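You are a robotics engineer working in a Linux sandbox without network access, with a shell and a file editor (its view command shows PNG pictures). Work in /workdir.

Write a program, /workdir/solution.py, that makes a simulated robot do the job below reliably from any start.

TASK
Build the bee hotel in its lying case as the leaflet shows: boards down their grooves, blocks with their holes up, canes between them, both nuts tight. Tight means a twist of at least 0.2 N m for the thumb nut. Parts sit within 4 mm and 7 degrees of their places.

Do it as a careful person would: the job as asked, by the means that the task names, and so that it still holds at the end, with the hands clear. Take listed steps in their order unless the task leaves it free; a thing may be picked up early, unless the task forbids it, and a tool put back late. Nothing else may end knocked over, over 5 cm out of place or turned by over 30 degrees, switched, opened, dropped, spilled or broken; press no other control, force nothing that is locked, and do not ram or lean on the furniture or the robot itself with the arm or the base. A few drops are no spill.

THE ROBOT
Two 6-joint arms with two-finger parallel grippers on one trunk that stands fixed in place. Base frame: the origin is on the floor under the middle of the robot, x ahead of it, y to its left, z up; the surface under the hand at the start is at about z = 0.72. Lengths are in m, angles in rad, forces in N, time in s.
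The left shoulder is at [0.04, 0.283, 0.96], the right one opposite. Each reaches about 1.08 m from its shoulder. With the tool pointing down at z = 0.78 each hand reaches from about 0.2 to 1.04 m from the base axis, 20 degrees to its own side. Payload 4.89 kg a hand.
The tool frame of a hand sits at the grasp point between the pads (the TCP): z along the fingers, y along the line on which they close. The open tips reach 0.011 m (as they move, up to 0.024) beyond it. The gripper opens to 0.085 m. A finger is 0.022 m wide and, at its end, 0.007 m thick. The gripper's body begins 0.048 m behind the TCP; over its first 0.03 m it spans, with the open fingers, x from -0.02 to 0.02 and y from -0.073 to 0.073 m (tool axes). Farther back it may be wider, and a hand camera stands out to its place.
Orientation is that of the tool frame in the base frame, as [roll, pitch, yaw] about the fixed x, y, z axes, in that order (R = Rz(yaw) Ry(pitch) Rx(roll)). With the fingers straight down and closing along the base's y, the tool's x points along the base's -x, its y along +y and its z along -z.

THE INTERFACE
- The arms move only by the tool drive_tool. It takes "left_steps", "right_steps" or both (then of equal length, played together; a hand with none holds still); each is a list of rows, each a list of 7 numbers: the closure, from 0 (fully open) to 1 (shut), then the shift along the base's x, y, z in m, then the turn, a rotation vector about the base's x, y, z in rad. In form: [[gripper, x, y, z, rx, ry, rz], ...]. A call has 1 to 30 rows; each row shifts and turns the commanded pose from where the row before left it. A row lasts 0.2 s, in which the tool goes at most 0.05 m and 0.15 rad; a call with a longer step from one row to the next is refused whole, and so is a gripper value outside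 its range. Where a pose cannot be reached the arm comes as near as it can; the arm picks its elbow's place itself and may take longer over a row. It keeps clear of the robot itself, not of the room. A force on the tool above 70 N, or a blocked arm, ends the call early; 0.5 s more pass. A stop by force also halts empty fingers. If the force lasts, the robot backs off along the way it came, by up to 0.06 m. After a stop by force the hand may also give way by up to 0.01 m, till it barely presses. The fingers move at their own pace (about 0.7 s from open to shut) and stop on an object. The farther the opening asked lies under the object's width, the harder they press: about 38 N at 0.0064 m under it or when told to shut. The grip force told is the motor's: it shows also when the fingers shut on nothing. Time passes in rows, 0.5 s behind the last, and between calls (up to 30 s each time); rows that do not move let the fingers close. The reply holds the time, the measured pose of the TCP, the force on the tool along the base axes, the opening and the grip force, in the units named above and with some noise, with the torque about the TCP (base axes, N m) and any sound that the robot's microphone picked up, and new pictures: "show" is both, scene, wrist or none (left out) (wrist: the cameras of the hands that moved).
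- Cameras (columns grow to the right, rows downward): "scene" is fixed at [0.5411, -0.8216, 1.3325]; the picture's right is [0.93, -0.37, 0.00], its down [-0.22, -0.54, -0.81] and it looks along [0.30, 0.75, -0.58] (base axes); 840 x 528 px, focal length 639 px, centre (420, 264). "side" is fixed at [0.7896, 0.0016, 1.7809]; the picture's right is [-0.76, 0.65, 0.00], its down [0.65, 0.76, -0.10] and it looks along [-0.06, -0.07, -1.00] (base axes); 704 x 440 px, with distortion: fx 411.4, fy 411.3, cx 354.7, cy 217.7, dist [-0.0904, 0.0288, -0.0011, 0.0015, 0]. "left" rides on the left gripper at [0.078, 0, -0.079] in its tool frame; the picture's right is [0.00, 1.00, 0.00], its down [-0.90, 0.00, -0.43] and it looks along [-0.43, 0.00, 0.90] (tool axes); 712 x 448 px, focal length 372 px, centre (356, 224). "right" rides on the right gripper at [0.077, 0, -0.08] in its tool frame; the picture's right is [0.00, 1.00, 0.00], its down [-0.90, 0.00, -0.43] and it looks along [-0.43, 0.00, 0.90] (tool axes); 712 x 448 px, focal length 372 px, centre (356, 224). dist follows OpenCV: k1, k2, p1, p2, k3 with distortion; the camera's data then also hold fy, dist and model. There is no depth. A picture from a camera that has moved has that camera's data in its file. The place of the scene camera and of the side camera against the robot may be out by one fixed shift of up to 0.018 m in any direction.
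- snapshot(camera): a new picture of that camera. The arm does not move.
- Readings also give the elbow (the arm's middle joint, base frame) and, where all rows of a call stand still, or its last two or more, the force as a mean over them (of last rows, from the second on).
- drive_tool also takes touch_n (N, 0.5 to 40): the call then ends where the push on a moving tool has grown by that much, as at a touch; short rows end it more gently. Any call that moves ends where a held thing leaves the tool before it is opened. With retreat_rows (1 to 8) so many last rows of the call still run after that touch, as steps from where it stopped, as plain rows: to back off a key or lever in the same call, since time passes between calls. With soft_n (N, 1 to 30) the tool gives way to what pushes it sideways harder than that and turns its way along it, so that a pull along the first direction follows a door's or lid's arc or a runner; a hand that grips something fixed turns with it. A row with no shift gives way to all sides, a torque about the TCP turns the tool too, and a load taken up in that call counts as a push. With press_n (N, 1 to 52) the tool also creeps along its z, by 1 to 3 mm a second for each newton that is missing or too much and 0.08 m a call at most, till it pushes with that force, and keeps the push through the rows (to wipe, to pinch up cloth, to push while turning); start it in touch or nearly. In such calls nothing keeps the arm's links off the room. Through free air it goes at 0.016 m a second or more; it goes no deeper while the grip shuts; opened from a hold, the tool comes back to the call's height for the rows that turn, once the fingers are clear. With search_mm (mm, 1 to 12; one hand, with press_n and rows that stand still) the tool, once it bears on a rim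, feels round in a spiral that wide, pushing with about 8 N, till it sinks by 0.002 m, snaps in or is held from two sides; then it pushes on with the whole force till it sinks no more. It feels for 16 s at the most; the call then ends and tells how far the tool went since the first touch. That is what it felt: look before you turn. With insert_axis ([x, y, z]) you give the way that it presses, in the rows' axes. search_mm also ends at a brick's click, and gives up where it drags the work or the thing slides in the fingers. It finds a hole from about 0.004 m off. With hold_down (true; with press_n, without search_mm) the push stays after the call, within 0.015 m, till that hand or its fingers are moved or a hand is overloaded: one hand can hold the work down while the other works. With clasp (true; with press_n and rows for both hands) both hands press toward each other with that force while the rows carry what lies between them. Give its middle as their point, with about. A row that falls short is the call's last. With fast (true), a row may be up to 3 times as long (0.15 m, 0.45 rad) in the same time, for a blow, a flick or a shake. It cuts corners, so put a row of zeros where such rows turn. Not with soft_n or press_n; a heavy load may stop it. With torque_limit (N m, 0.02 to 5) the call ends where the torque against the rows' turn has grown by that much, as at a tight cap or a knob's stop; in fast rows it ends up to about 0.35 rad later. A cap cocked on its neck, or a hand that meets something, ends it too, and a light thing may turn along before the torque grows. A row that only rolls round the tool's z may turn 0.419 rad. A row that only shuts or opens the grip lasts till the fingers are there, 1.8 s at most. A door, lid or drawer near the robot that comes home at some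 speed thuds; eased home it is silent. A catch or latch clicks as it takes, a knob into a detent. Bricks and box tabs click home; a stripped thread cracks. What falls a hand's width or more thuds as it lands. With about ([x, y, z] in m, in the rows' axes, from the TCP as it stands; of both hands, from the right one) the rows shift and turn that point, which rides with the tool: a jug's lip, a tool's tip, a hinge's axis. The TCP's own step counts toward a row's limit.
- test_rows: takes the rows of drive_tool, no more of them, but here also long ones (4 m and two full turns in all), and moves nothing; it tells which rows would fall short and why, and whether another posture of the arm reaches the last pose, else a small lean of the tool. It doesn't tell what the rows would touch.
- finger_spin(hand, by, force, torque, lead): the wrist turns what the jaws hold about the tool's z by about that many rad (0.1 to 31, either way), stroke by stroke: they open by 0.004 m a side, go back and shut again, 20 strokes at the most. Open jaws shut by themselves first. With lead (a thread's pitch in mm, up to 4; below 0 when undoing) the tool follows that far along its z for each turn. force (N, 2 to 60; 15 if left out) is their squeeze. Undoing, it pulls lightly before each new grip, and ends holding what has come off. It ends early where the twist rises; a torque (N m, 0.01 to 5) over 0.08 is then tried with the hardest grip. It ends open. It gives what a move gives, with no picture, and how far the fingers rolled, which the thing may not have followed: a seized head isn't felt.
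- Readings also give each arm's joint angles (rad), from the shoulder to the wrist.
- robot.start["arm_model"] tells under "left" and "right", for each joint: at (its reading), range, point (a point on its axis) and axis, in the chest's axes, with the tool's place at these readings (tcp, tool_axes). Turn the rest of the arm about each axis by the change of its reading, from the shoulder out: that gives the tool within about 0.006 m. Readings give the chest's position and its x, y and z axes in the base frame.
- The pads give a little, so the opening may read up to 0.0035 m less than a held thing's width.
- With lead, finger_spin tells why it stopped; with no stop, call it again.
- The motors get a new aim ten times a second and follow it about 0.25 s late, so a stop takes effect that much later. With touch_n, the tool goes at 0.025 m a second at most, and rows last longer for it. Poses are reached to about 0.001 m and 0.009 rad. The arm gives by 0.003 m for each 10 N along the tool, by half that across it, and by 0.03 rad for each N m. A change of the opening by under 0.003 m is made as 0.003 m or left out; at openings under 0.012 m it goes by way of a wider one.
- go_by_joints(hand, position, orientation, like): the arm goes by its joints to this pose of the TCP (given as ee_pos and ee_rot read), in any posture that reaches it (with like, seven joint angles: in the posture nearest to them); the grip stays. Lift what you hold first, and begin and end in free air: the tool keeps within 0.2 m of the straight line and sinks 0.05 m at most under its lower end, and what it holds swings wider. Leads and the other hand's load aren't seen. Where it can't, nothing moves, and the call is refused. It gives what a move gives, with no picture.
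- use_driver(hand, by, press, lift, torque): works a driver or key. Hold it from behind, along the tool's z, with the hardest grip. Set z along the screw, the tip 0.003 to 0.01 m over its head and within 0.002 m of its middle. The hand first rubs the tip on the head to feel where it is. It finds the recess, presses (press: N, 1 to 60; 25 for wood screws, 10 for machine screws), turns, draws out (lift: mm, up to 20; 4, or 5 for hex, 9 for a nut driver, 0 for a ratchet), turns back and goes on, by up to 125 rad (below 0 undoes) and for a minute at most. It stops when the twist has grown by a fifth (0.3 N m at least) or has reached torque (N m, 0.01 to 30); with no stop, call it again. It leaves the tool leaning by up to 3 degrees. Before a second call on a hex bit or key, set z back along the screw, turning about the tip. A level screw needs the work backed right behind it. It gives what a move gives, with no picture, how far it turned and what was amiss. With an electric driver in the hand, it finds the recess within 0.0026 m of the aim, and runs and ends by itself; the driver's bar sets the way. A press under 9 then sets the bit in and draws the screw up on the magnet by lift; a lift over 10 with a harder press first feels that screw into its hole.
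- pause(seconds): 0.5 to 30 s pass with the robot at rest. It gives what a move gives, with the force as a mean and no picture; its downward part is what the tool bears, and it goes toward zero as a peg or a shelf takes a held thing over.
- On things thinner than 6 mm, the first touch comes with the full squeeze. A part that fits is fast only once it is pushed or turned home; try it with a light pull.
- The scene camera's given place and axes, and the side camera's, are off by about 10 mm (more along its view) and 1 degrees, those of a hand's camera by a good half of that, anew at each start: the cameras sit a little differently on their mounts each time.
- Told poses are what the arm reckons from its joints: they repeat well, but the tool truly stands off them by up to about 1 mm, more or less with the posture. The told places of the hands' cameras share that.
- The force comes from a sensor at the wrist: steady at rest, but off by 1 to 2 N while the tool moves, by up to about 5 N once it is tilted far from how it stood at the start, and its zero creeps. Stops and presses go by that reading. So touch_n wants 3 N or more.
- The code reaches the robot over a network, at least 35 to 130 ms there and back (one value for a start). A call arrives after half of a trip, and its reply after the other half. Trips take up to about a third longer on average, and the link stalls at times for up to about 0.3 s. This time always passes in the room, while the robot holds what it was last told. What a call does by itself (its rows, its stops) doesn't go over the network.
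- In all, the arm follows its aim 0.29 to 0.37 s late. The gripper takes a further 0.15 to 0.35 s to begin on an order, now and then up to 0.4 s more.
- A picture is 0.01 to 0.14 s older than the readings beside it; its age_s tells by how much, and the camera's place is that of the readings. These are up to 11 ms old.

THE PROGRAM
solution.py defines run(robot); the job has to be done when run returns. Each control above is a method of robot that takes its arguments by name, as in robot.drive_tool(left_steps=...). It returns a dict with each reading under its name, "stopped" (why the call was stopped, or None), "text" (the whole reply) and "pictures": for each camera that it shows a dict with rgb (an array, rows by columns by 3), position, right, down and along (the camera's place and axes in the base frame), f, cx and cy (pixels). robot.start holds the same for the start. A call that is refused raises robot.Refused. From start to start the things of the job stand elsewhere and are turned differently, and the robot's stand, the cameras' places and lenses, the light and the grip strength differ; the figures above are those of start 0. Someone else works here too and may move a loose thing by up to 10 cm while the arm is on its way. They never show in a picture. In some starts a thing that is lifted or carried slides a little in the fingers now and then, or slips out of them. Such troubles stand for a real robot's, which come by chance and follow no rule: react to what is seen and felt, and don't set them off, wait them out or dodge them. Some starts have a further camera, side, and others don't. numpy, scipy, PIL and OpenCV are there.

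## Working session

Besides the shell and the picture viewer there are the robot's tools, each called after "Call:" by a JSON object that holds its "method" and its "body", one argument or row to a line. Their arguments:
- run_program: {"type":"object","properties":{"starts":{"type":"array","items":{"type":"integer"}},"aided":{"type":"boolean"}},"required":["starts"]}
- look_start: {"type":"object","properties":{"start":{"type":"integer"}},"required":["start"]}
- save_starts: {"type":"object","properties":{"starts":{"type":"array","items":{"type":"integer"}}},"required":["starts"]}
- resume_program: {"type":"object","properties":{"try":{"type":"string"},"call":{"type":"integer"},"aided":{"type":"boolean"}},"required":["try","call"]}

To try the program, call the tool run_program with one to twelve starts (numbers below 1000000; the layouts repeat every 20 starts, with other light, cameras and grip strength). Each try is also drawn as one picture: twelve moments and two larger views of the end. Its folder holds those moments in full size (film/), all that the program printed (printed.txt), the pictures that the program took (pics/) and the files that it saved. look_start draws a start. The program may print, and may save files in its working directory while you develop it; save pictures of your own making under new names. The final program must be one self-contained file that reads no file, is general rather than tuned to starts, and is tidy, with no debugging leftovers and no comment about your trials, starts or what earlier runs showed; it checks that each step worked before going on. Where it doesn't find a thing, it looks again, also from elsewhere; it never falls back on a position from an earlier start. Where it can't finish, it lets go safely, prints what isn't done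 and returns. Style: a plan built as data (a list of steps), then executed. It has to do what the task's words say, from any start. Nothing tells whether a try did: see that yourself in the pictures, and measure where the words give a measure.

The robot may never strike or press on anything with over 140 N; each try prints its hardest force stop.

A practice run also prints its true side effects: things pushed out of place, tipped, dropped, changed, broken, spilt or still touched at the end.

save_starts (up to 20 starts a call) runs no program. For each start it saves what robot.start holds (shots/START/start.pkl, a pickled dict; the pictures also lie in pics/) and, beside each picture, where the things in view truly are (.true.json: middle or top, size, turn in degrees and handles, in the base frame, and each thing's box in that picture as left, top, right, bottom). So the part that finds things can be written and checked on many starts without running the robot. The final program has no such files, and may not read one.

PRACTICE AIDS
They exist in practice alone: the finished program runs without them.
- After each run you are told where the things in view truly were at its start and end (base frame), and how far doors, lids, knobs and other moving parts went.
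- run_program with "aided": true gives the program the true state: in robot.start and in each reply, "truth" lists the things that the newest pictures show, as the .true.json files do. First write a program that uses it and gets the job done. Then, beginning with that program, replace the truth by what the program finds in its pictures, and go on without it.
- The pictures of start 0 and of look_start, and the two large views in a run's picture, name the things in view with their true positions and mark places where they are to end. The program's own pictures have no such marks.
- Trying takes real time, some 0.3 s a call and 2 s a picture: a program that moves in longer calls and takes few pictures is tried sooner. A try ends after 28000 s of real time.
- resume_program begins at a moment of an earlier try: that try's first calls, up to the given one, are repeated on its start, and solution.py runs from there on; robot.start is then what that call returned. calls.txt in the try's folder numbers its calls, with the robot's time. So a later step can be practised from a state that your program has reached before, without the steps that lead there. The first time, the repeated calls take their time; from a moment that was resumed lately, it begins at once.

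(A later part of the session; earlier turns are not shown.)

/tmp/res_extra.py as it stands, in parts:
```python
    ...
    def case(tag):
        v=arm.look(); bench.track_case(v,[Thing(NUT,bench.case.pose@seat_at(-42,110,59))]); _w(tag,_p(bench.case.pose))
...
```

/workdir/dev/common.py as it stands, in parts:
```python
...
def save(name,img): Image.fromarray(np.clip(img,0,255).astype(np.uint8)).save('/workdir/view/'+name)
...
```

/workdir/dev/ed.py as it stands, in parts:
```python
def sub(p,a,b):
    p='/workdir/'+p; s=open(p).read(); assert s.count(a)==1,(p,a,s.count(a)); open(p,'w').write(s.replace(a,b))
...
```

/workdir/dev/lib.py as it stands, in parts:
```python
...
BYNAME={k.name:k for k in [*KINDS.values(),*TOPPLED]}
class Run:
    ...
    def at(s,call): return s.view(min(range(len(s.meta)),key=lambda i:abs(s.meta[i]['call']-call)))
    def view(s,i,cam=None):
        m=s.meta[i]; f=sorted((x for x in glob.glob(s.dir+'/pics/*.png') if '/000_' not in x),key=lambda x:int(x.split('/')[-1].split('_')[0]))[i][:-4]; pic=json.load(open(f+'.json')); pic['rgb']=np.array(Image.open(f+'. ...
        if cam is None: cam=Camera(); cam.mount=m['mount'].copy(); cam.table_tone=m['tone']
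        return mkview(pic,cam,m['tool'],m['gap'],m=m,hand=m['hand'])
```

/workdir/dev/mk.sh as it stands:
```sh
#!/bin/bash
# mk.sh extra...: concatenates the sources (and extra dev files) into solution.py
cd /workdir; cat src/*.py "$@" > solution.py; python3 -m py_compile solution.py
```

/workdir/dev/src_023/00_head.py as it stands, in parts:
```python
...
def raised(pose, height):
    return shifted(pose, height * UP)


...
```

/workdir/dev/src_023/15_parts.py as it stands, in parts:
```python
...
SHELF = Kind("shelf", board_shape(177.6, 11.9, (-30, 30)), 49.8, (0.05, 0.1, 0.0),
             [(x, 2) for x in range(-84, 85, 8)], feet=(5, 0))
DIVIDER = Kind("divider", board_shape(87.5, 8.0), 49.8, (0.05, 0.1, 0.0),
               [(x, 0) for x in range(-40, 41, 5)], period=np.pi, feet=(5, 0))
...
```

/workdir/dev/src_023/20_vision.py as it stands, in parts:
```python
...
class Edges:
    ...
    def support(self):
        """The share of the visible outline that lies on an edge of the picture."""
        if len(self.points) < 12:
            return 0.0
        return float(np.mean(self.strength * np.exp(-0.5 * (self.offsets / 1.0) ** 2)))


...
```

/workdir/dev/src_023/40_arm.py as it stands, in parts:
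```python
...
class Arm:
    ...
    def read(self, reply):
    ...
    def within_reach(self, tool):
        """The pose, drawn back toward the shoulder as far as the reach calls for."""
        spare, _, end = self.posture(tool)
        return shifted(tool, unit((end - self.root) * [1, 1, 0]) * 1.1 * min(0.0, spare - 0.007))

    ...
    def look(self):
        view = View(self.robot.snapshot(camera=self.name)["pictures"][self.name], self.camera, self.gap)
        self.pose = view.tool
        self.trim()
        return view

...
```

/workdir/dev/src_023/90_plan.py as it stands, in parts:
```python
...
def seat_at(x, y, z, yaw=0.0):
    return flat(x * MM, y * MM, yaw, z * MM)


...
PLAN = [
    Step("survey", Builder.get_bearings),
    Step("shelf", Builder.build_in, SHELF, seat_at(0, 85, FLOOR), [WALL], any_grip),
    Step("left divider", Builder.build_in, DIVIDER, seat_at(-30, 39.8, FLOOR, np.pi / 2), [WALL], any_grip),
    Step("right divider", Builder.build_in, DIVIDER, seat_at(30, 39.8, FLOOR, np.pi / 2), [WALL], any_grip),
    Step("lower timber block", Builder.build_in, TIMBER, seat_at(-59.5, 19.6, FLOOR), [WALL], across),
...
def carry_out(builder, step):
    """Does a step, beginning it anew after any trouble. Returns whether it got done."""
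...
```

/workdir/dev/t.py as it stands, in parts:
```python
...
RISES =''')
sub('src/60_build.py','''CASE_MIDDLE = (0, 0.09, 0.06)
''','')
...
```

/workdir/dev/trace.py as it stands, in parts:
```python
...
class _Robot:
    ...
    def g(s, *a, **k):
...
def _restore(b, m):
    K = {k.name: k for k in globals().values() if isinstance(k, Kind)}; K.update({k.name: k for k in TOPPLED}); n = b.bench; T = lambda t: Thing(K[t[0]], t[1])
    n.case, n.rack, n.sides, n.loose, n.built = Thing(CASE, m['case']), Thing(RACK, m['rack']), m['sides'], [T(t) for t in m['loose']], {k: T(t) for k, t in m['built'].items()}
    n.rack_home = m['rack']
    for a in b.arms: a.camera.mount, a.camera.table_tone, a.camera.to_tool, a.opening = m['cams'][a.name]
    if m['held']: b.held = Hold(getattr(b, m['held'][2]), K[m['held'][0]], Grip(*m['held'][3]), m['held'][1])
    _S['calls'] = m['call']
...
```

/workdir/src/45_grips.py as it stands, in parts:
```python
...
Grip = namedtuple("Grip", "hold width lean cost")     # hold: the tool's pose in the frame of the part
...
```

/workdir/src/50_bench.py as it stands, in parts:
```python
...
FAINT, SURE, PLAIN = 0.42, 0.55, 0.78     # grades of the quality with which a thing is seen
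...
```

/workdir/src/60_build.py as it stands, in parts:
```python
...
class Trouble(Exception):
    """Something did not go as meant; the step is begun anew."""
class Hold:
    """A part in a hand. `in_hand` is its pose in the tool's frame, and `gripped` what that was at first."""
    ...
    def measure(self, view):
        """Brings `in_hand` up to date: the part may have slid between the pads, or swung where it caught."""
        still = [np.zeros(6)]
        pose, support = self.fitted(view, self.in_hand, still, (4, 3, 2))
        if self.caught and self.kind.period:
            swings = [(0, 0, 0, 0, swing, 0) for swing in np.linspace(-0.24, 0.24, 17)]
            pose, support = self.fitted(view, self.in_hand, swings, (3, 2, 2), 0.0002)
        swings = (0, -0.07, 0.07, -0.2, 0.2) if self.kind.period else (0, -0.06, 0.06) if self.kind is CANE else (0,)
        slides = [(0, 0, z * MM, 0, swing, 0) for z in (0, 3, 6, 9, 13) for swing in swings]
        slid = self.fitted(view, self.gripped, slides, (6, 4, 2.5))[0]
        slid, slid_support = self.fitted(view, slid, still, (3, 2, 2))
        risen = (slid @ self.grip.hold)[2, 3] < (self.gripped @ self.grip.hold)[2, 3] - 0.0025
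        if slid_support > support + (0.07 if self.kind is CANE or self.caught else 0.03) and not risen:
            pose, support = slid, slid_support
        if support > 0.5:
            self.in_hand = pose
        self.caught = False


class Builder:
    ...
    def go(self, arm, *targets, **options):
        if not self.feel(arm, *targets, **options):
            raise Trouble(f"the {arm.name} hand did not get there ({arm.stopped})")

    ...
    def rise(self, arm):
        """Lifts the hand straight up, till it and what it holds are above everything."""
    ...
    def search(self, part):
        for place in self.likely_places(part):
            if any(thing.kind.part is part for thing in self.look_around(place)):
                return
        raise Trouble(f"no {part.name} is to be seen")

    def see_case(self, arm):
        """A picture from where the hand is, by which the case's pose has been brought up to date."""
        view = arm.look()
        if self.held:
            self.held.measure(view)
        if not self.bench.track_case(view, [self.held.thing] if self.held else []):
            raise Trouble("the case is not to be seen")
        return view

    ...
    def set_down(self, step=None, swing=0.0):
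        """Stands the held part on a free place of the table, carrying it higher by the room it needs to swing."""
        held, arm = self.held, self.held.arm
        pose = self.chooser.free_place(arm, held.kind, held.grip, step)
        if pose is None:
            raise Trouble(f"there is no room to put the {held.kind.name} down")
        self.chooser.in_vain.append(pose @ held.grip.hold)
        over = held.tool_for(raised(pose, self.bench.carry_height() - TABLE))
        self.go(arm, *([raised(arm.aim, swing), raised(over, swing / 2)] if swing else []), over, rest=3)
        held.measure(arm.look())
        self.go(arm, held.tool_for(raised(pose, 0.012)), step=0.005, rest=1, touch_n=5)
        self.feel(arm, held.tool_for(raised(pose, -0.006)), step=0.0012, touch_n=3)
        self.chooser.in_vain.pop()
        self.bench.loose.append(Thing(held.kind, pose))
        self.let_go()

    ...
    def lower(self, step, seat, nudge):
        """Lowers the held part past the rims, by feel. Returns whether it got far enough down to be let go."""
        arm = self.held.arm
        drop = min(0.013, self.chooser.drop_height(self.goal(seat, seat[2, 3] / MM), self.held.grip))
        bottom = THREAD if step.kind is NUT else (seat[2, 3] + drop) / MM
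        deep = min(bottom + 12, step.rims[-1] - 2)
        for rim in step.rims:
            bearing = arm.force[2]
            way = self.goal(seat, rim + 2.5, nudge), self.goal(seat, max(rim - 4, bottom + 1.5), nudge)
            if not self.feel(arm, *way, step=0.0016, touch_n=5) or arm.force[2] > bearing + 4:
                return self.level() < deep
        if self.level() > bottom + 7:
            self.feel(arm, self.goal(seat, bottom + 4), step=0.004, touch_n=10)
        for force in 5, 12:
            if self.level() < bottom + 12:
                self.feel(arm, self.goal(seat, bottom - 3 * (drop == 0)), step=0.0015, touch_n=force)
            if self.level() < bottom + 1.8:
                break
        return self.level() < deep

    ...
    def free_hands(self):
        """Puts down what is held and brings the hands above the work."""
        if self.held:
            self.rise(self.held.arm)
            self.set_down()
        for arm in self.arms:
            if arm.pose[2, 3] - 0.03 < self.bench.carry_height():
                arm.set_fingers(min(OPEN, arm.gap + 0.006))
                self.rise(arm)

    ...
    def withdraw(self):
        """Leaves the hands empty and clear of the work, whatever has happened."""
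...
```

```bash
cd /workdir/dev && ./lg 024 253 212 236 215; grep -l "leant on" ../runs/024_*/log.txt
```

```text
[212 428.5] r n2 (801.2 -53.1 830.6) e (-0.7 0.0 -0.5) (0 0 0) F (-0.3 -0.1 -0.6) Mz -0.02 g55.2/0 
[213 428.5] see_case case q0.86 (756.8 -124.7 719.8)(0 0 -1337)
[213 428.5] height_of upper clay block 0.1
[214 430.1] r n1 (801.2 -53.1 830.6) e (0.3 0.1 0.1) (0 0 0) F (-0.4 -0.3 -0.4) Mz -0.03 g61.2/0 
[215 431.0] r n1 (801.2 -53.2 833.5) e (0.3 -0.0 0.4) (0 0 0) F (-0.5 0.2 -0.5) Mz -0.02 g61.2/0 
[216 434.2] r n12 (984.0 -333.1 874.6) e (0.1 0.1 -0.1) (1 2 -0) F (-0.8 0.3 -0.1) Mz -0.01 g67.2/0 
[217 434.2] track clay block True q0.55 (986.4 -331.9 720.0)(0 0 201)
[218 438.1] r n14 to10 (984.0 -333.0 820.0) e (0.7 -0.5 0.5) (2 -5 5) F (0.0 -0.1 -0.2) Mz 0.01 g53.2/0 
[219 439.7] r n8 to5 (984.1 -333.0 805.8) e (0.8 -0.5 14.3) (3 -5 4) F (0.3 -0.7 1.0) Mz -0.01 g53.2/0 @5 TOUCH
[219 439.7] TROUBLE grasp the fingers do not get down around the clay block
[220 441.0] r n1 (984.1 -333.0 805.8) e (0.0 0.0 0.0) (0 -0 1) F (0.0 0.0 0.2) Mz -0.01 g59.2/0 
[221 442.5] r n4 (983.8 -332.9 833.4) e (-0.3 0.1 0.1) (0 -0 1) F (-0.2 0.2 -0.5) Mz -0.02 g59.2/0 
[222 444.5] r n6 (929.5 -332.1 900.1) e (-0.5 -0.2 0.1) (-2 4 -7) F (0.1 -0.2 -0.7) Mz -0.01 g85.3/0 
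[224 449.0] r n18 (887.6 -358.6 899.8) e (0.1 0.6 -0.2) (7 -1 0) F (0.2 0.3 -0.1) Mz 0.00 g85.3/0 
[227 457.2] r n33 (887.1 -304.5 900.0) e (-0.4 0.1 0.0) (-7 -1 -6) F (-0.6 -0.1 -0.4) Mz -0.01 g85.3/0 
[228 457.2] review 3 views at (986 -332): clay block(980 -329 720)0.83 hints 
[228 457.2] search done None
[229 472.7] r n18 (979.4 -328.8 872.8) e (1.8 0.8 -0.3) (-5 -1 2) F (-0.5 0.1 -0.4) Mz -0.01 g79.2/0 
[230 472.7] track clay block True q0.83 (979.9 -327.6 720.0)(0 0 -1372)
[231 476.5] r n14 to10 (977.4 -327.9 817.4) e (0.3 0.3 -0.5) (-5 -1 5) F (-0.5 -0.2 0.2) Mz 0.01 g65.2/0 
[232 478.8] r n8 to5 (976.4 -327.8 790.4) e (-0.7 0.4 0.5) (-5 -1 5) F (-0.4 0.2 0.0) Mz 0.01 g65.2/0 
[233 478.8] track clay block True q0.83 (980.0 -328.0 720.0)(0 0 -1374)
[234 480.5] r n1 (976.4 -327.8 790.5) e (0.2 0.5 0.1) (-6 -2 4) F (-0.6 0.3 0.3) Mz 0.00 g49.6/28 
[235 482.0] r n4 (976.4 -327.9 819.8) e (0.2 0.4 -0.6) (-5 -1 5) F (-0.1 0.3 -2.4) Mz -0.02 g49.6/28 part (249.2 169.9 29.6)(0 -6 -30) 
[236 483.1] r n2 (975.9 -327.9 873.4) e (-0.3 0.4 -0.4) (-5 -1 5) F (-0.4 -0.1 -2.2) Mz 0.00 g49.6/28 part (249.0 169.4 83.2)(0 -6 -30) 
```

```bash
cd /workdir/dev && cat > t30.py <<'E'
import re,glob,sys,collections
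import numpy as np
rows=[]
for d in sorted(sum((glob.glob(f'/workdir/runs/{r}_*') for r in sys.argv[1:]),[])):
    L=open(d+'/log.txt').read().split('\n'); cur=None
    for i,l in enumerate(L):
        m=re.search(r'fetch ==== (.*): (\w+) lean (\d+)',l)
        if m: cur=dict(run=d[-12:],label=m[1],arm=m[2],lean=int(m[3]),n=0,call=int(l[1:5]),q=[],case=[],err=[]); rows.append(cur)
        if cur is None: continue
        m=re.search(r'see_case case q\S+ \((\S+) (\S+) \S+\)\(\S+ \S+ (\S+)\) hand q(\S+) \((.*?)\)\((.*?)\)',l)
        if m: cur['n']+=1; cur['q'].append((float(m[4]),int(m[6].split()[1]))); cur['case'].append([float(m[k]) for k in (1,2,3)])
        if 'height_of' in l or 'TROUBLE' in l or 'finger_spin' in l: cur=None
c=collections.Counter(); t=collections.Counter()
for r in rows:
    k=r['label'].split()[-1]; t[k]+=1
    if r['n']>2:
        c[k]+=1; d=np.array(r['case'][-1])-r['case'][0]
        print(r['run'],r['call'],r['label'],r['arm'],r['lean'],'tries',r['n']-1,r['q'],d.round(1))
print({k:(c[k],t[k]) for k in t})
E
python t30.py 016 018 022 024
```

```text
016_start215 86 left divider right 0 tries 6 [(0.77, -4), (0.75, -3), (0.56, 3), (0.51, 8), (0.53, -6), (0.49, -6), (0.59, -198)] [1.2 0.  8. ]
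016_start215 146 left divider right 0 tries 6 [(0.69, 0), (0.78, 0), (0.56, -11), (0.54, -6), (0.49, -6), (0.48, -6), (0.47, -6)] [ 2.7  0.2 16. ]
016_start223 339 fifth cane right 0 tries 6 [(0.71, 12), (0.73, 6), (0.67, 9), (0.71, 7), (0.71, 21), (0.72, 14), (0.71, 17)] [0. 0. 0.]
016_start223 389 fifth cane right 0 tries 6 [(0.74, 1), (0.73, -2), (0.73, 0), (0.74, -3), (0.73, 5), (0.75, 0), (0.74, 13)] [0.3 0.  0. ]
016_start223 437 fifth cane right 0 tries 6 [(0.71, 5), (0.75, 33), (0.71, 19), (0.74, 19), (0.71, 23), (0.73, 26), (0.74, 26)] [-0.4 -0.1  1. ]
016_start223 486 fifth cane right 0 tries 6 [(0.74, 9), (0.72, 7), (0.73, 35), (0.76, 43), (0.79, 62), (0.76, 70), (0.74, 81)] [0.3 0.3 0. ]
018_start234 428 left nut right 0 tries 2 [(0.84, 2), (0.85, 2), (0.84, 2)] [ 0.3 -0.1  0. ]
018_start235 401 right nut right 0 tries 4 [(0.86, 2), (0.84, 2), (0.84, 2), (0.84, 2), (0.84, 2)] [ 0.3  0.7 -1. ]
022_start244 195 upper clay block right 0 tries 2 [(0.83, 7), (0.83, 6), (0.84, 7)] [0.  0.1 1. ]
024_start253 89 left divider left 0 tries 2 [(0.75, -6), (0.77, -6), (0.7, 241)] [-3.7 -0.2  9. ]
024_start254 96 left divider left 5 tries 6 [(0.89, -3), (0.86, -5), (0.49, -5), (0.5, -5), (0.51, 185), (0.39, 185), (0.52, 142)] [-1.  15.9 95. ]
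024_start255 366 gable right 0 tries 5 [(0.66, -28), (0.71, -26), (0.7, -28), (0.7, -30), (0.72, -29), (0.7, -27)] [0. 0. 0.]
{'shelf': (0, 48), 'divider': (4, 97), 'block': (1, 184), 'cane': (4, 267), 'gable': (1, 43), 'nut': (2, 82)}
```

```bash
cd /workdir/dev && cat > t31.py <<'E'
import re,glob,sys,collections
import numpy as np
F=lambda l: np.array(re.search(r' F \((.*?)\)',l)[1].split(),float)
P=lambda l: np.array(re.search(r'part \((.*?)\)',l)[1].split(),float)
out=collections.defaultdict(list)
for d in sorted(sum((glob.glob(f'/workdir/runs/{r}_*') for r in sys.argv[1:]),[])):
    L=[l for l in open(d+'/log.txt').read().split('\n') if ' look ' not in l]
    for i,l in enumerate(L):
        m=re.search(r'fetch ==== (.*): (\w+) lean (\d+)',l)
        if not m or not any(k in m[1] for k in('divider','shelf','gable')): continue
        try:
            j=[k for k in range(i,i+9) if 'see_case' in L[k]][1]
            a,b,c=L[j-1],L[j+1],L[j+2]
            ok='TOUCH' not in b and ('TOUCH' not in c or P(c)[2]<20 or m[1]=='gable')
            out[m[1]].append((round(F(b)[2]-F(a)[2],1),ok,d[-12:],int(b[1:5]),m[2],P(b),F(b)))
        except Exception as e: print(d,l,e)
for k,v in out.items():
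    v.sort(key=lambda r:-r[0]); print(k,len(v),'std xy',np.std([r[5][:2] for r in v],0).round(2),np.mean([r[5][:2] for r in v],0).round(2))
    for n,r in enumerate(v):
        if n<6 or not r[1]: print('  ',*r)
E
python t31.py 016 018 022 024; ./lg 024 253 89 106 200 | cut -c1-200;  ./lg 024 255 366 400 200 | cut -c1-200
```

```text
/workdir/runs/018_start232 [ 365  588.9] fetch ==== gable: right lean 0 cpu 0.4 list index out of range
shelf 48 std xy [1.05 0.93] [-5.000e-02  8.519e+01]
   1.1 True 016_start223 59 left [ 0.2 86.3 53.5] [-0.8 -0.9  0.9]
   0.7 True 016_start221 73 left [-0.7 86.3 53.1] [0.6 1.5 0.8]
   0.7 True 022_start244 71 left [ 0.2 83.6 53.9] [0.4 0.  0.4]
   0.6 True 022_start240 59 left [-0.2 86.1 53.8] [-0.4  1.   0.1]
   0.5 True 018_start228 57 left [-1.5 86.2 54.6] [ 0.1 -0.5  0.2]
   0.5 True 022_start241 89 left [-0.6 83.6 53.3] [ 0.5  0.2 -0.6]
left divider 50 std xy [0.4  0.47] [-29.92  39.63]
   3.2 False 016_start215 92 right [-30.   38.8  55.4] [0.  1.  3.1]
   2.7 False 024_start254 102 left [-29.3  38.7  54.9] [ 0.5 -0.5  2.4]
   2.4 False 016_start215 152 right [-29.5  38.7  55.4] [-1.8  0.2  2.6]
   1.3 True 024_start250 79 left [-29.8  39.   55. ] [-0.6 -0.3  1.5]
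   1.1 True 024_start258 85 left [-29.5  40.2  54.4] [-0.2  0.4  0.6]
   0.8 True 016_start216 95 left [-28.9  39.8  54.4] [-0.7  0.7  0.8]
   0.5 False 024_start253 95 left [-30.7  39.2  54.5] [ 0.9 -0.2  1.6]
right divider 47 std xy [0.53 0.5 ] [29.93 39.71]
   2.6 True 018_start234 124 left [29.9 38.1 54.4] [0.8 0.2 2.8]
   1.3 True 022_start244 117 left [30.7 39.8 54.8] [0.6 0.9 1.3]
   1.1 True 016_start214 126 left [28.5 39.5 54.5] [-0.1  0.   2.1]
   0.9 True 016_start219 112 right [29.7 39.2 54.3] [ 0.2 -0.3  1. ]
   0.8 True 016_start223 108 right [29.9 39.6 53.4] [0.4 1.2 0.5]
   0.7 True 022_start240 107 left [30.  40.3 54.5] [0.3 0.7 0.1]
gable 42 std xy [0.66 0.57] [5.0000e-02 1.0986e+02]
   0.6 True 022_start245 379 right [ -0.2 109.4  64.1] [-0.6  0.8  0.1]
   0.5 True 022_start238 394 right [  0.6 109.4  64.4] [ 0.5 -0.9  1.8]
   0.4 True 016_start212 356 right [1.000e-01 1.096e+02 6.440e+01] [ 0.   0.7 -0.4]
   0.4 True 016_start214 380 right [-1.00e-01  1.10e+02  6.48e+01] [ 0.1  0.7 -0.3]
   0.4 True 016_start222 374 right [  1.7 109.9  65. ] [-0.8  0.3  0. ]
   0.3 True 022_start243 355 right [  0.3 110.5  64.5] [-0.3 -0.3  0.5]
   0.0 False 024_start255 372 right [  0.3 110.   68.8] [-0.5 -0.4  0.4]
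[89 196.0] l n2 (898.3 226.9 851.5) e (-0.6 0.3 -0.5) (2 0 -5) F (0.8 0.6 0.8) Mz 0.00 g8.0/31 part (-319.9 211.5 79.8)(-1 -2 -181) 
[89 196.0] fetch ==== left divider: left lean 0
[90 199.9] l n16 (800.8 -86.1 856.7) e (-0.7 -0.6 -1.1) (-1 3 -4) F (0.6 0.6 0.0) Mz 0.00 g8.0/31 part (-29.5 38.8 85.0)(-3 3 1567) 
[91 199.9] see_case case q0.92 (762.4 -125.1 719.9)(-0 0 -1348) hand q0.75 (0.0 0.1 0.5)(-0 -6 0) part (-29.3 40.1 84.9)(1 1 1567)
[92 201.7] l n3 (801.2 -85.1 843.1) e (0.7 0.7 0.0) (-1 1 -3) F (0.8 0.3 0.9) Mz 0.02 g8.0/31 part (-30.5 40.6 71.0)(-1 0 1568) 
[93 203.8] l n7 (801.0 -85.1 836.9) e (0.5 0.7 -0.2) (-1 1 -3) F (0.8 0.8 1.1) Mz 0.02 g8.0/31 part (-30.5 40.4 64.8)(-1 0 1568) 
[94 203.8] see_case case q0.91 (762.6 -125.1 719.7)(-0 0 -1349) hand q0.77 (0.0 0.1 0.4)(-0 -6 0) part (-30.3 40.2 65.1)(-0 1 1568)
[95 206.7] l n8 to5 (800.0 -85.3 826.4) e (-0.7 0.6 0.5) (-1 1 -3) F (0.9 -0.2 1.6) Mz 0.03 g8.0/31 part (-30.7 39.2 54.5)(-2 1 1568) 
[96 208.7] l n11 to10 (801.5 -84.9 811.3) e (0.8 1.0 27.4) (1 -1 -1) F (2.6 0.6 1.5) Mz 0.09 g8.0/31 part (-30.8 40.8 39.4)(1 -0 1570) @7 TOUCH
[97 210.6] l n6 (800.2 -85.9 845.6) e (-1.3 -1.0 -0.3) (-2 2 -2) F (0.4 0.3 -0.1) Mz 0.01 g8.0/31 part (-30.1 39.3 73.7)(-2 1 1568) 
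[98 211.5] l n1 (799.2 -86.1 843.6) e (-1.5 -0.2 0.7) (-1 1 -3) F (0.3 0.2 -0.4) Mz 0.01 g8.0/31 part (-30.1 38.2 71.7)(-2 1 1568) 
[99 213.6] l n7 (799.3 -86.3 837.5) e (-1.4 -0.4 0.6) (-1 1 -3) F (0.9 0.2 0.7) Mz 0.03 g8.0/31 part (-29.9 38.3 65.6)(-2 1 1568) 
[100 213.6] see_case case q0.90 (758.7 -125.3 719.8)(-0 0 -1339) hand q0.70 (-4.7 0.1 1.0)(-0 241 0) part (-28.9 34.8 67.9)(-192 196 1550)
[101 217.2] l n11 to5 (792.0 -87.4 825.7) e (0.2 -0.6 0.3) (-3 4 -2) F (1.4 0.9 1.9) Mz 0.00 g8.0/31 part (-29.3 39.7 54.3)(-5 2 1569) 
[102 220.2] l n11 to10 (792.0 -87.2 783.2) e (0.2 -0.4 -0.2) (-4 1 -2) F (1.3 1.0 1.0) Mz 0.00 g8.0/31 part (-29.4 39.8 11.8)(-5 -1 1569) 
[103 222.0] l n5 to5 (792.3 -87.0 778.2) e (0.5 -0.2 1.8) (-5 5 -2) F (1.1 0.9 4.4) Mz 0.00 g8.0/31 part (-29.5 40.0 6.8)(-8 2 1569) 
[104 223.3] l n1 (792.1 -87.1 776.0) e (0.3 -0.3 -0.4) (-5 5 -2) F (0.7 1.0 1.3) Mz -0.02 g14.0/0 
[105 224.8] l n4 (791.9 -87.0 807.3) e (0.1 -0.2 0.9) (-5 5 -2) F (0.6 0.9 0.5) Mz -0.02 g14.0/0 
[106 225.8] l n1 (791.6 -87.0 829.9) e (-0.2 -0.2 -0.3) (-5 5 -2) F (0.8 0.6 0.4) Mz -0.01 g14.0/0 
[366 646.8] r n2 (538.5 -305.0 840.2) e (0.2 0.3 0.5) (4 -4 -0) F (-0.2 -0.2 -0.7) Mz -0.02 g28.1/39 part (-179.3 263.5 86.3)(-1 -5 -414) 
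[366 646.8] fetch ==== gable: right lean 0
[367 649.3] r n9 (700.5 -133.8 845.1) e (-0.3 0.7 -0.1) (3 -7 -1) F (-0.6 -0.6 -0.3) Mz -0.01 g28.1/40 part (0.8 110.1 91.3)(-7 -3 -1) 
[368 649.3] see_case case q0.78 (813.4 -140.4 720.2)(0 -0 1519) hand q0.66 (1.9 -0.0 -1.6)(0 -28 0) part (0.8 111.8 92.6)(-37 -3 -2)
[369 650.8] r n2 (702.8 -135.3 834.7) e (-0.5 -0.6 0.5) (1 -4 -1) F (0.0 -0.4 0.3) Mz 0.00 g28.1/40 part (-0.6 110.4 82.0)(-4 -2 -1) 
[370 652.7] r n6 (702.9 -135.3 828.5) e (-0.4 -0.6 0.3) (1 -4 -1) F (-0.5 -0.6 0.4) Mz 0.01 g28.1/40 part (-0.6 110.3 75.8)(-4 -2 -1) 
[371 652.7] see_case case q0.78 (813.3 -140.4 720.0)(0 -0 1520) hand q0.71 (2.0 -0.0 -1.8)(0 -26 0) part (-0.2 110.6 75.8)(-2 -1 -2)
[372 655.7] r n9 to5 (703.3 -134.5 821.3) e (-0.0 0.2 4.3) (1 -1 0) F (-0.5 -0.4 0.4) Mz 0.00 g28.1/40 part (0.3 110.0 68.8)(-1 -1 0) @9 TOUCH
[373 657.0] r n3 (703.6 -135.2 836.9) e (0.3 -0.7 -0.1) (-0 -1 -2) F (-0.4 -0.4 -0.4) Mz -0.03 g28.1/40 part (-0.4 109.6 84.4)(-2 -1 -2) 
[374 657.8] r n1 (703.7 -135.1 833.3) e (0.4 -0.4 -0.7) (1 -2 -2) F (0.0 -0.5 0.0) Mz -0.02 g28.1/39 part (-0.3 109.6 80.8)(-2 -1 -2) 
[375 659.9] r n7 (703.3 -135.0 827.8) e (-0.0 -0.3 -0.2) (1 -2 -2) F (-0.2 -0.2 -0.1) Mz 0.00 g28.1/40 part (-0.2 110.0 75.3)(-2 -1 -2) 
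[376 659.9] see_case case q0.78 (813.2 -140.3 720.0)(0 -0 1519) hand q0.70 (2.0 -0.0 -1.8)(0 -28 -0) part (-0.1 110.0 75.2)(-3 -1 -1)
[377 662.7] r n8 to5 (703.2 -134.6 820.8) e (-0.1 0.0 3.9) (1 -4 -1) F (-0.4 -0.5 0.4) Mz 0.02 g28.1/40 part (0.0 110.0 68.4)(-4 -1 -1) @8 TOUCH
[378 664.0] r n3 (703.5 -135.5 837.3) e (0.3 -0.9 0.4) (0 0 -0) F (-0.2 -0.3 -0.6) Mz -0.04 g28.1/40 part (-0.8 109.6 84.9)(-4 -1 -1) 
[379 664.9] r n1 (703.9 -134.2 834.2) e (0.6 -0.9 0.3) (-4 4 -1) F (-0.2 -0.2 0.1) Mz 0.02 g28.1/40 part (0.3 109.5 81.8)(3 4 -1) 
[380 667.0] r n7 (704.1 -134.2 828.4) e (0.8 -0.9 0.5) (-4 4 -1) F (-0.3 -0.4 0.0) Mz 0.01 g28.1/40 part (0.3 109.3 76.0)(3 4 -1) 
[381 667.0] see_case case q0.78 (813.3 -140.5 720.1)(0 -0 1520) hand q0.70 (2.1 -0.0 -1.8)(0 -30 -0) part (0.7 109.6 76.2)(1 3 -2)
[382 670.0] r n9 to5 (703.3 -133.9 821.4) e (-0.2 -0.4 4.5) (-4 1 -1) F (0.0 -1.4 -0.3) Mz 0.02 g28.1/40 part (0.8 110.2 69.0)(0 4 -1) @9 TOUCH
[383 671.3] r n3 (703.9 -133.3 837.3) e (0.6 0.6 0.4) (-0 0 0) F (-0.4 -0.1 -0.4) Mz -0.02 g28.1/40 part (1.4 109.7 84.9)(0 4 -1) 
[384 672.1] r n1 (703.3 -134.9 834.1) e (-0.1 1.2 0.2) (6 5 -2) F (-0.4 -0.1 -0.2) Mz 0.00 g28.1/40 part (0.1 110.3 81.7)(5 -5 -2) 
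[385 674.2] r n7 (703.9 -135.9 828.0) e (0.5 0.2 0.1) (6 5 -2) F (0.0 0.0 0.1) Mz 0.01 g28.1/40 part (-0.9 109.7 75.6)(5 -5 -2) 
[386 674.2] see_case case q0.76 (813.4 -140.4 720.2)(0 -0 1520) hand q0.72 (2.0 -0.0 -1.8)(0 -29 -0) part (-0.9 109.7 75.6)(7 -4 -2)
[387 677.2] r n8 to5 (703.5 -136.0 821.1) e (0.1 0.1 4.0) (6 6 -2) F (-0.7 -0.2 -0.5) Mz -0.02 g28.1/40 part (-1.0 110.2 68.5)(7 -5 -2) @8 TOUCH
[388 678.5] r n3 (703.8 -135.8 837.3) e (0.3 0.2 0.2) (0 0 0) F (-0.5 -0.5 -0.8) Mz -0.01 g28.1/40 part (-0.8 109.9 84.7)(7 -5 -2) 
[389 679.4] r n1 (702.6 -134.8 834.3) e (0.4 -0.1 0.2) (1 -6 -2) F (-0.2 -0.4 -0.1) Mz -0.01 g28.1/40 part (0.0 110.7 81.7)(-5 -1 -2) 
[390 681.2] r n6 (702.4 -134.9 828.2) e (0.2 -0.2 0.1) (1 -6 -2) F (-0.4 -0.5 0.2) Mz 0.01 g28.1/40 part (-0.1 110.9 75.6)(-5 -1 -2) 
[391 681.2] see_case case q0.77 (813.4 -140.4 719.9)(0 -0 1519) hand q0.70 (2.0 -0.0 -1.8)(0 -27 -0) part (-0.1 111.1 75.7)(-3 -2 -1)
[392 684.1] r n8 to5 (701.4 -135.1 817.2) e (-0.8 -0.5 0.4) (1 -3 -1) F (0.2 -0.2 0.1) Mz -0.01 g28.1/40 part (-0.5 112.0 64.9)(-3 -1 -1) 
[393 686.4] r n8 to5 (701.8 -135.0 806.3) e (-0.4 -0.4 0.0) (1 -3 -1) F (-0.1 -0.2 0.0) Mz 0.02 g28.1/39 part (-0.3 111.6 54.0)(-3 -1 -1) 
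[394 688.1] r n5 to5 (703.1 -134.5 804.2) e (-0.4 0.2 4.7) (1 -3 -1) F (0.3 -0.3 0.4) Mz 0.01 g28.1/39 part (0.2 110.3 51.9)(-3 -1 -1) @5 TOUCH
[395 689.4] r n1 (702.0 -135.0 804.2) e (-1.1 -0.5 0.0) (0 0 0) F (0.4 -0.4 0.0) Mz 0.01 g33.7/0 
[396 690.8] r n4 (702.4 -134.6 834.5) e (-0.7 -0.1 0.3) (-0 -1 0) F (-0.2 -0.5 0.1) Mz -0.01 g33.7/0 
[397 691.7] r n1 (702.2 -134.5 837.3) e (-0.9 0.0 -0.4) (0 0 0) F (0.1 -0.5 -0.2) Mz -0.02 g33.7/0 
[398 692.8] r n2 (702.2 -134.5 837.2) e (-0.9 0.0 -0.5) (0 0 0) F (0.1 -0.6 -0.3) Mz -0.03 g33.7/0 
[399 692.8] see_case case q0.69 (813.2 -140.4 720.1)(0 -0 1520)
[399 692.8] height_of gable 2.1
[400 694.7] r n1 (702.2 -134.5 837.2) e (0.1 0.0 0.0) (0 0 0) F (0.2 -0.7 -0.2) Mz -0.03 g39.6/0 
```

```bash
cd /workdir/dev && cp -r ../src src_024 && python - <<'E'
from ed import *
P='src/60_build.py'
sub(P,'''        """Brings `in_hand` up to date: the part may have slid between the pads, or swung where it caught."""''',
'''        """Brings `in_hand` up to date, as the part may have slid or, where it caught, swung. Returns the support."""''')
sub(P,'np.linspace(-0.24, 0.24, 17)','np.linspace(-0.45, 0.45, 31)')
sub(P,'''            self.in_hand = pose
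        self.caught = False
''','''            self.in_hand = pose
        self.caught = False
        return support
''')
sub(P,'''        view = arm.look()
        if self.held:
            self.held.measure(view)
''','''        view, caught = arm.look(), self.held and self.held.caught
        if self.held and self.held.measure(view) < SURE + 0.05 and caught:
            raise Trouble(f"the {self.held.kind.name} has shifted in the fingers")
''')
sub(P,'''        deep = min(bottom + 12, step.rims[-1] - 2)
''','''        deep = min(bottom + 12, step.rims[-1] - 2)
        catch = 2 if step.kind in (SHELF, DIVIDER) else 4      # N; a board swings in the fingers at a light push
''')
sub(P,'arm.force[2] > bearing + 4:','arm.force[2] > bearing + catch:')
sub(P,'''        self.go(arm, *([raised(arm.aim, swing), raised(over, swing / 2)] if swing else []), over, rest=3)
''','''        detour = [arm.within_reach(raised(arm.aim, swing)), raised(over, swing / 2)] if swing else []
        self.go(arm, *detour, over, rest=3)
''')
sub(P,'''            self.rise(self.held.arm)
            self.set_down()
''','''            self.rise(self.held.arm)
            self.set_down(swing=0.03)
''')
sub('src/90_plan.py','seat_at(-30, 39.8,','seat_at(-30, 40,')
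sub('src/90_plan.py','seat_at(30, 39.8,','seat_at(30, 40,')
E
cat > t32.py <<'E'
from lib import *
for run,calls in ('024_start254',(101,107,112,117,123,129,135)),('024_start253',(94,100)),('016_start215',(91,96,101,106)):
    R=Run(run)
    for c in calls:
        v=R.at(c); k,ih,arm,g=v.m['held']; g=Grip(*g)
        if c==calls[0]: first=ih
        h=Hold(None,BYNAME[k],g,first); h.caught=True; s=h.measure(v)
        T=h.in_hand@g.hold; print(run,v.m['call'],round(s,2),(T[:3,3]*1e3).round(1),(Rotation.from_matrix(T[:3,:3]).as_rotvec()*1e3).round())
E
python t32.py; python crop.py 024:254:101 024:254:107 024:254:117 024:254:129
```

```text
024_start254 101 0.86 [-0.6  0.3 -0.4] [ 0. -4. -0.]
024_start254 107 0.54 [7.6 0.1 1.1] [   0. -414.   -0.]
024_start254 112 0.54 [7.2 0.1 0.9] [   0. -396.   -0.]
024_start254 117 0.53 [7.5 0.1 1. ] [   0. -411.   -0.]
024_start254 123 0.52 [8.2 0.1 1.3] [   0. -448.   -0.]
024_start254 129 0.52 [ 3.6 -0.2  4.8] [  0. 141.  -0.]
024_start254 135 0.49 [-0.5  0.3 -0.4] [ 0. -3. -0.]
024_start253 94 0.74 [0.  0.1 0.4] [-0. -6.  0.]
024_start253 100 0.63 [-5.3  0.1  1. ] [ -0. 265.   0.]
016_start215 91 0.76 [ 0.7  0.  -0.3] [-0. -3.  0.]
016_start215 98 0.7 [ 2.2 -0.  -0.5] [ -0. -78.   0.]
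016_start215 98 0.7 [ 2.2 -0.  -0.5] [ -0. -78.   0.]
016_start215 105 0.72 [ 3.   0.  -1.6] [  -0. -104.    0.]
```

View /workdir/view/a.png

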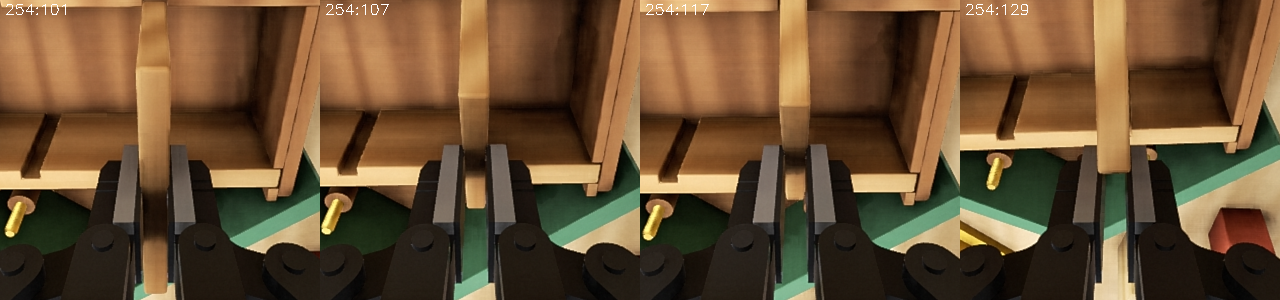

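```bash
cd /workdir/dev && cat res.py x5.py; sed -n 104,109p ../runs/024_start254/calls.txt | cut -c1-160
```

```text
# usage: res.py RUN_startS CALL body.py  -> solution.py that resumes with the state of the last picture at or before CALL
import sys,pickle,base64,subprocess
M=pickle.load(open(f'/workdir/runs/{sys.argv[1]}/views.pkl','rb')); m=[x for x in M if x['call']<=int(sys.argv[2])][-1]; m={k:v for k,v in m.items() if k!='truth'}
print('resume at call',m['call'],m['by'],'held',m['held'] and m['held'][0],list(m['built']))
open('/tmp/res_extra.py','w').write(f"\nimport base64\n_M=pickle.loads(base64.b64decode({base64.b64encode(pickle.dumps(m))!r}))\n"+open(sys.argv[3]).read())
subprocess.run(['/workdir/dev/mk.sh','dev/trace.py','/tmp/res_extra.py'],cwd='/workdir')

def _run(robot):
    B=Builder(robot); B.get_bearings(); b=B.bench; rng=np.random.default_rng(int(abs(b.case.position[0])*1e5)); drops=[]
    order=[t for k in (DIVIDER,SHELF,NUT,TIMBER,CLAY,CANE,GABLE) for t in b.loose if t.kind is k][:]
    for t in order:
        if t not in b.loose or (t.kind is CANE and rng.random()<.35): continue
        try:
            B.recover(); c=B.chooser.to_lift([t])
            if c.arm is None: continue
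            B.grasp(c); arm=c.arm; h=rng.choice([.045,.06,.083,.083]); side=rng.random()<.4 and h>.08
            B.go(arm,arm.within_reach(raised(arm.aim,h)),step=.015)
            th=B.held.thing; B.held=None; arm.opening=c.grip.width+.008
            d=unit((b.case.position-th.position)*[1,1,0])*.02 if side else .004*UP
            arm.drive([arm.within_reach(shifted(arm.aim,d*k)) for k in range(1,5)])
            B.rise(arm); n0=len(_PICS)
            for v in B.look_at(th.position,3): pass
            tr=sorted((x for x in _S['truth'] if t.kind.name.split()[0] in x['name']),key=lambda x:np.linalg.norm(np.array(x['centre'][:2])-th.position[:2]))
            x=tr[0] if tr else None
            _w('DROP',t.kind.name,h,side,x and (_f(np.array(x['centre'][:2])-th.position[:2],1000,0),x['centre'][2],'tilt',x['tilt'],x['foot_top_z']))
            drops.append(dict(kind=t.kind.name,pose=th.pose,pics=list(range(n0,len(_PICS))),truth=_S['truth'])); pickle.dump(drops,open('drops.pkl','wb'))
        except Trouble as e: _w('skip',e); b.lost=None
104 220.1 s drive_tool
105 221.0 s drive_tool
106 223.2 s drive_tool
107 223.3 s snapshot
108 225.8 s drive_tool
109 227.1 s drive_tool
```

```bash
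cd /workdir && cat > dev/x9.py <<'E'

def _run(robot):
    B=Builder(robot); _restore(B,_M); B.held.caught=True
    for a in B.arms: a.camera.centred=True
    try: B.see_case(B.held.arm)
    except Trouble as e: print('first:',e)
    B.bench.case.quality=.9
    print([carry_out(B,s) for s in PLAN[2:4]]); B.withdraw()
E
python dev/res.py 024_start254 107 dev/x9.py
```

```text
resume at call 107 see_case/g held divider ['shelf']
```

Call:
{"method": "resume_program", "body": {
  "try": "024_start254",
  "call": 107
}}

```text
start 254: the program ran to its end; ended at 327 s after 58 calls; force stops 0; side effects: none; picture: runs/025_start254/film.png
truly, at the start (base frame, m): hotel case middle [0.768, -0.175, 0.754], turned -179.0 degrees; grooved shelf middle [0.939, 0.109, 0.75], turned -88.0 degrees; divider middle [0.889, 0.167, 0.75], turned -88.0 degrees; divider middle [0.892, 0.047, 0.75], turned -88.0 degrees; timber block middle [0.841, -0.364, 0.752], turned -100.0 degrees; timber block middle [0.855, -0.469, 0.752], turned -87.0 degrees; clay block middle [0.925, -0.326, 0.752], turned -90.0 degrees; clay block middle [0.946, -0.4, 0.752], turned -90.0 degrees; bamboo cane middle [0.71, -0.028, 0.753], turned -58.0 degrees; bamboo cane middle [0.76, 0.045, 0.753], turned -95.0 degrees; bamboo cane middle [0.705, 0.11, 0.753], turned -120.0 degrees; bamboo cane middle [0.811, -0.017, 0.753], turned -95.0 degrees; bamboo cane middle [0.653, 0.073, 0.753], turned -80.0 degrees; bamboo cane middle [0.828, 0.141, 0.753], turned 68.0 degrees; yellow gable middle [0.651, -0.383, 0.733], turned 127.0 degrees; thumb nut middle [0.758, 0.26, 0.732], turned -91.0 degrees
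truly, at the end (base frame, m): hotel case middle [0.769, -0.171, 0.754], turned -178.0 degrees; grooved shelf middle [0.769, -0.168, 0.753], turned -178.0 degrees; divider middle [0.797, -0.122, 0.753], turned 92.0 degrees; divider middle [0.738, -0.122, 0.753], turned 92.0 degrees; timber block middle [0.841, -0.364, 0.752], turned -100.0 degrees; timber block middle [0.855, -0.469, 0.752], turned -87.0 degrees; clay block middle [0.925, -0.326, 0.752], turned -90.0 degrees; clay block middle [0.946, -0.4, 0.752], turned -90.0 degrees; bamboo cane middle [0.71, -0.028, 0.753], turned -58.0 degrees; bamboo cane middle [0.76, 0.045, 0.753], turned -95.0 degrees; bamboo cane middle [0.705, 0.11, 0.753], turned -120.0 degrees; bamboo cane middle [0.811, -0.017, 0.753], turned -95.0 degrees; bamboo cane middle [0.653, 0.073, 0.753], turned -80.0 degrees; bamboo cane middle [0.828, 0.141, 0.753], turned 68.0 degrees; yellow gable middle [0.651, -0.383, 0.733], turned 127.0 degrees; thumb nut middle [0.758, 0.26, 0.732], turned -91.0 degrees
first: the divider has shifted in the fingers
[True, True]
troubles [108] built 3
```

```bash
cd /workdir/dev && cat > t33.py <<'E'
from lib import *
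ims=[]
for lay in range(20):
    d=[x for x in sorted(glob.glob('/workdir/runs/02[24]_start*')) if int(x.split('start')[1])%20==lay][-1]
    R=Run(d.split('/')[-1]); best=None
    for i,m in enumerate(R.meta[:24]):
        if m['tool'][2,3]<.99 or m['tool'][0,3]<.7: continue
        v=R.view(i); t=v.tones; H,W=t.shape[:2]
        rgb=v.rgb.astype(float); paper=cv2.blur(((np.abs(t[...,1]-np.percentile(t[...,1],8))<.07)&(t[...,2]>4.6)).astype(np.float32),(71,71))
        yellow=cv2.blur((t[...,1]>np.median(t[...,1])+.45).astype(np.float32),(15,15)); red=cv2.blur((t[...,0]>np.median(t[...,0])+.3).astype(np.float32),(41,41))
        s=(paper>.25)*yellow*red; s[:35]=0; s[-35:]=0; s[:,:35]=0; s[:,-35:]=0; y,x=np.unravel_index(s.argmax(),s.shape)
        if best is None or s.max()>best[0]: best=(s.max(),cv2.copyMakeBorder(v.rgb,60,60,60,60,0)[y:y+120,x:x+120])
    im=cv2.resize(best[1][::-1,::-1].copy(),(240,240),interpolation=cv2.INTER_CUBIC); cv2.putText(im,str(lay),(4,16),0,.6,(255,0,0),2); ims.append(im)
Image.fromarray(np.vstack([np.hstack(ims[i:i+5]) for i in range(0,20,5)])).save('/workdir/view/a.png')
E
python t33.py
```

```text
(no output)
```

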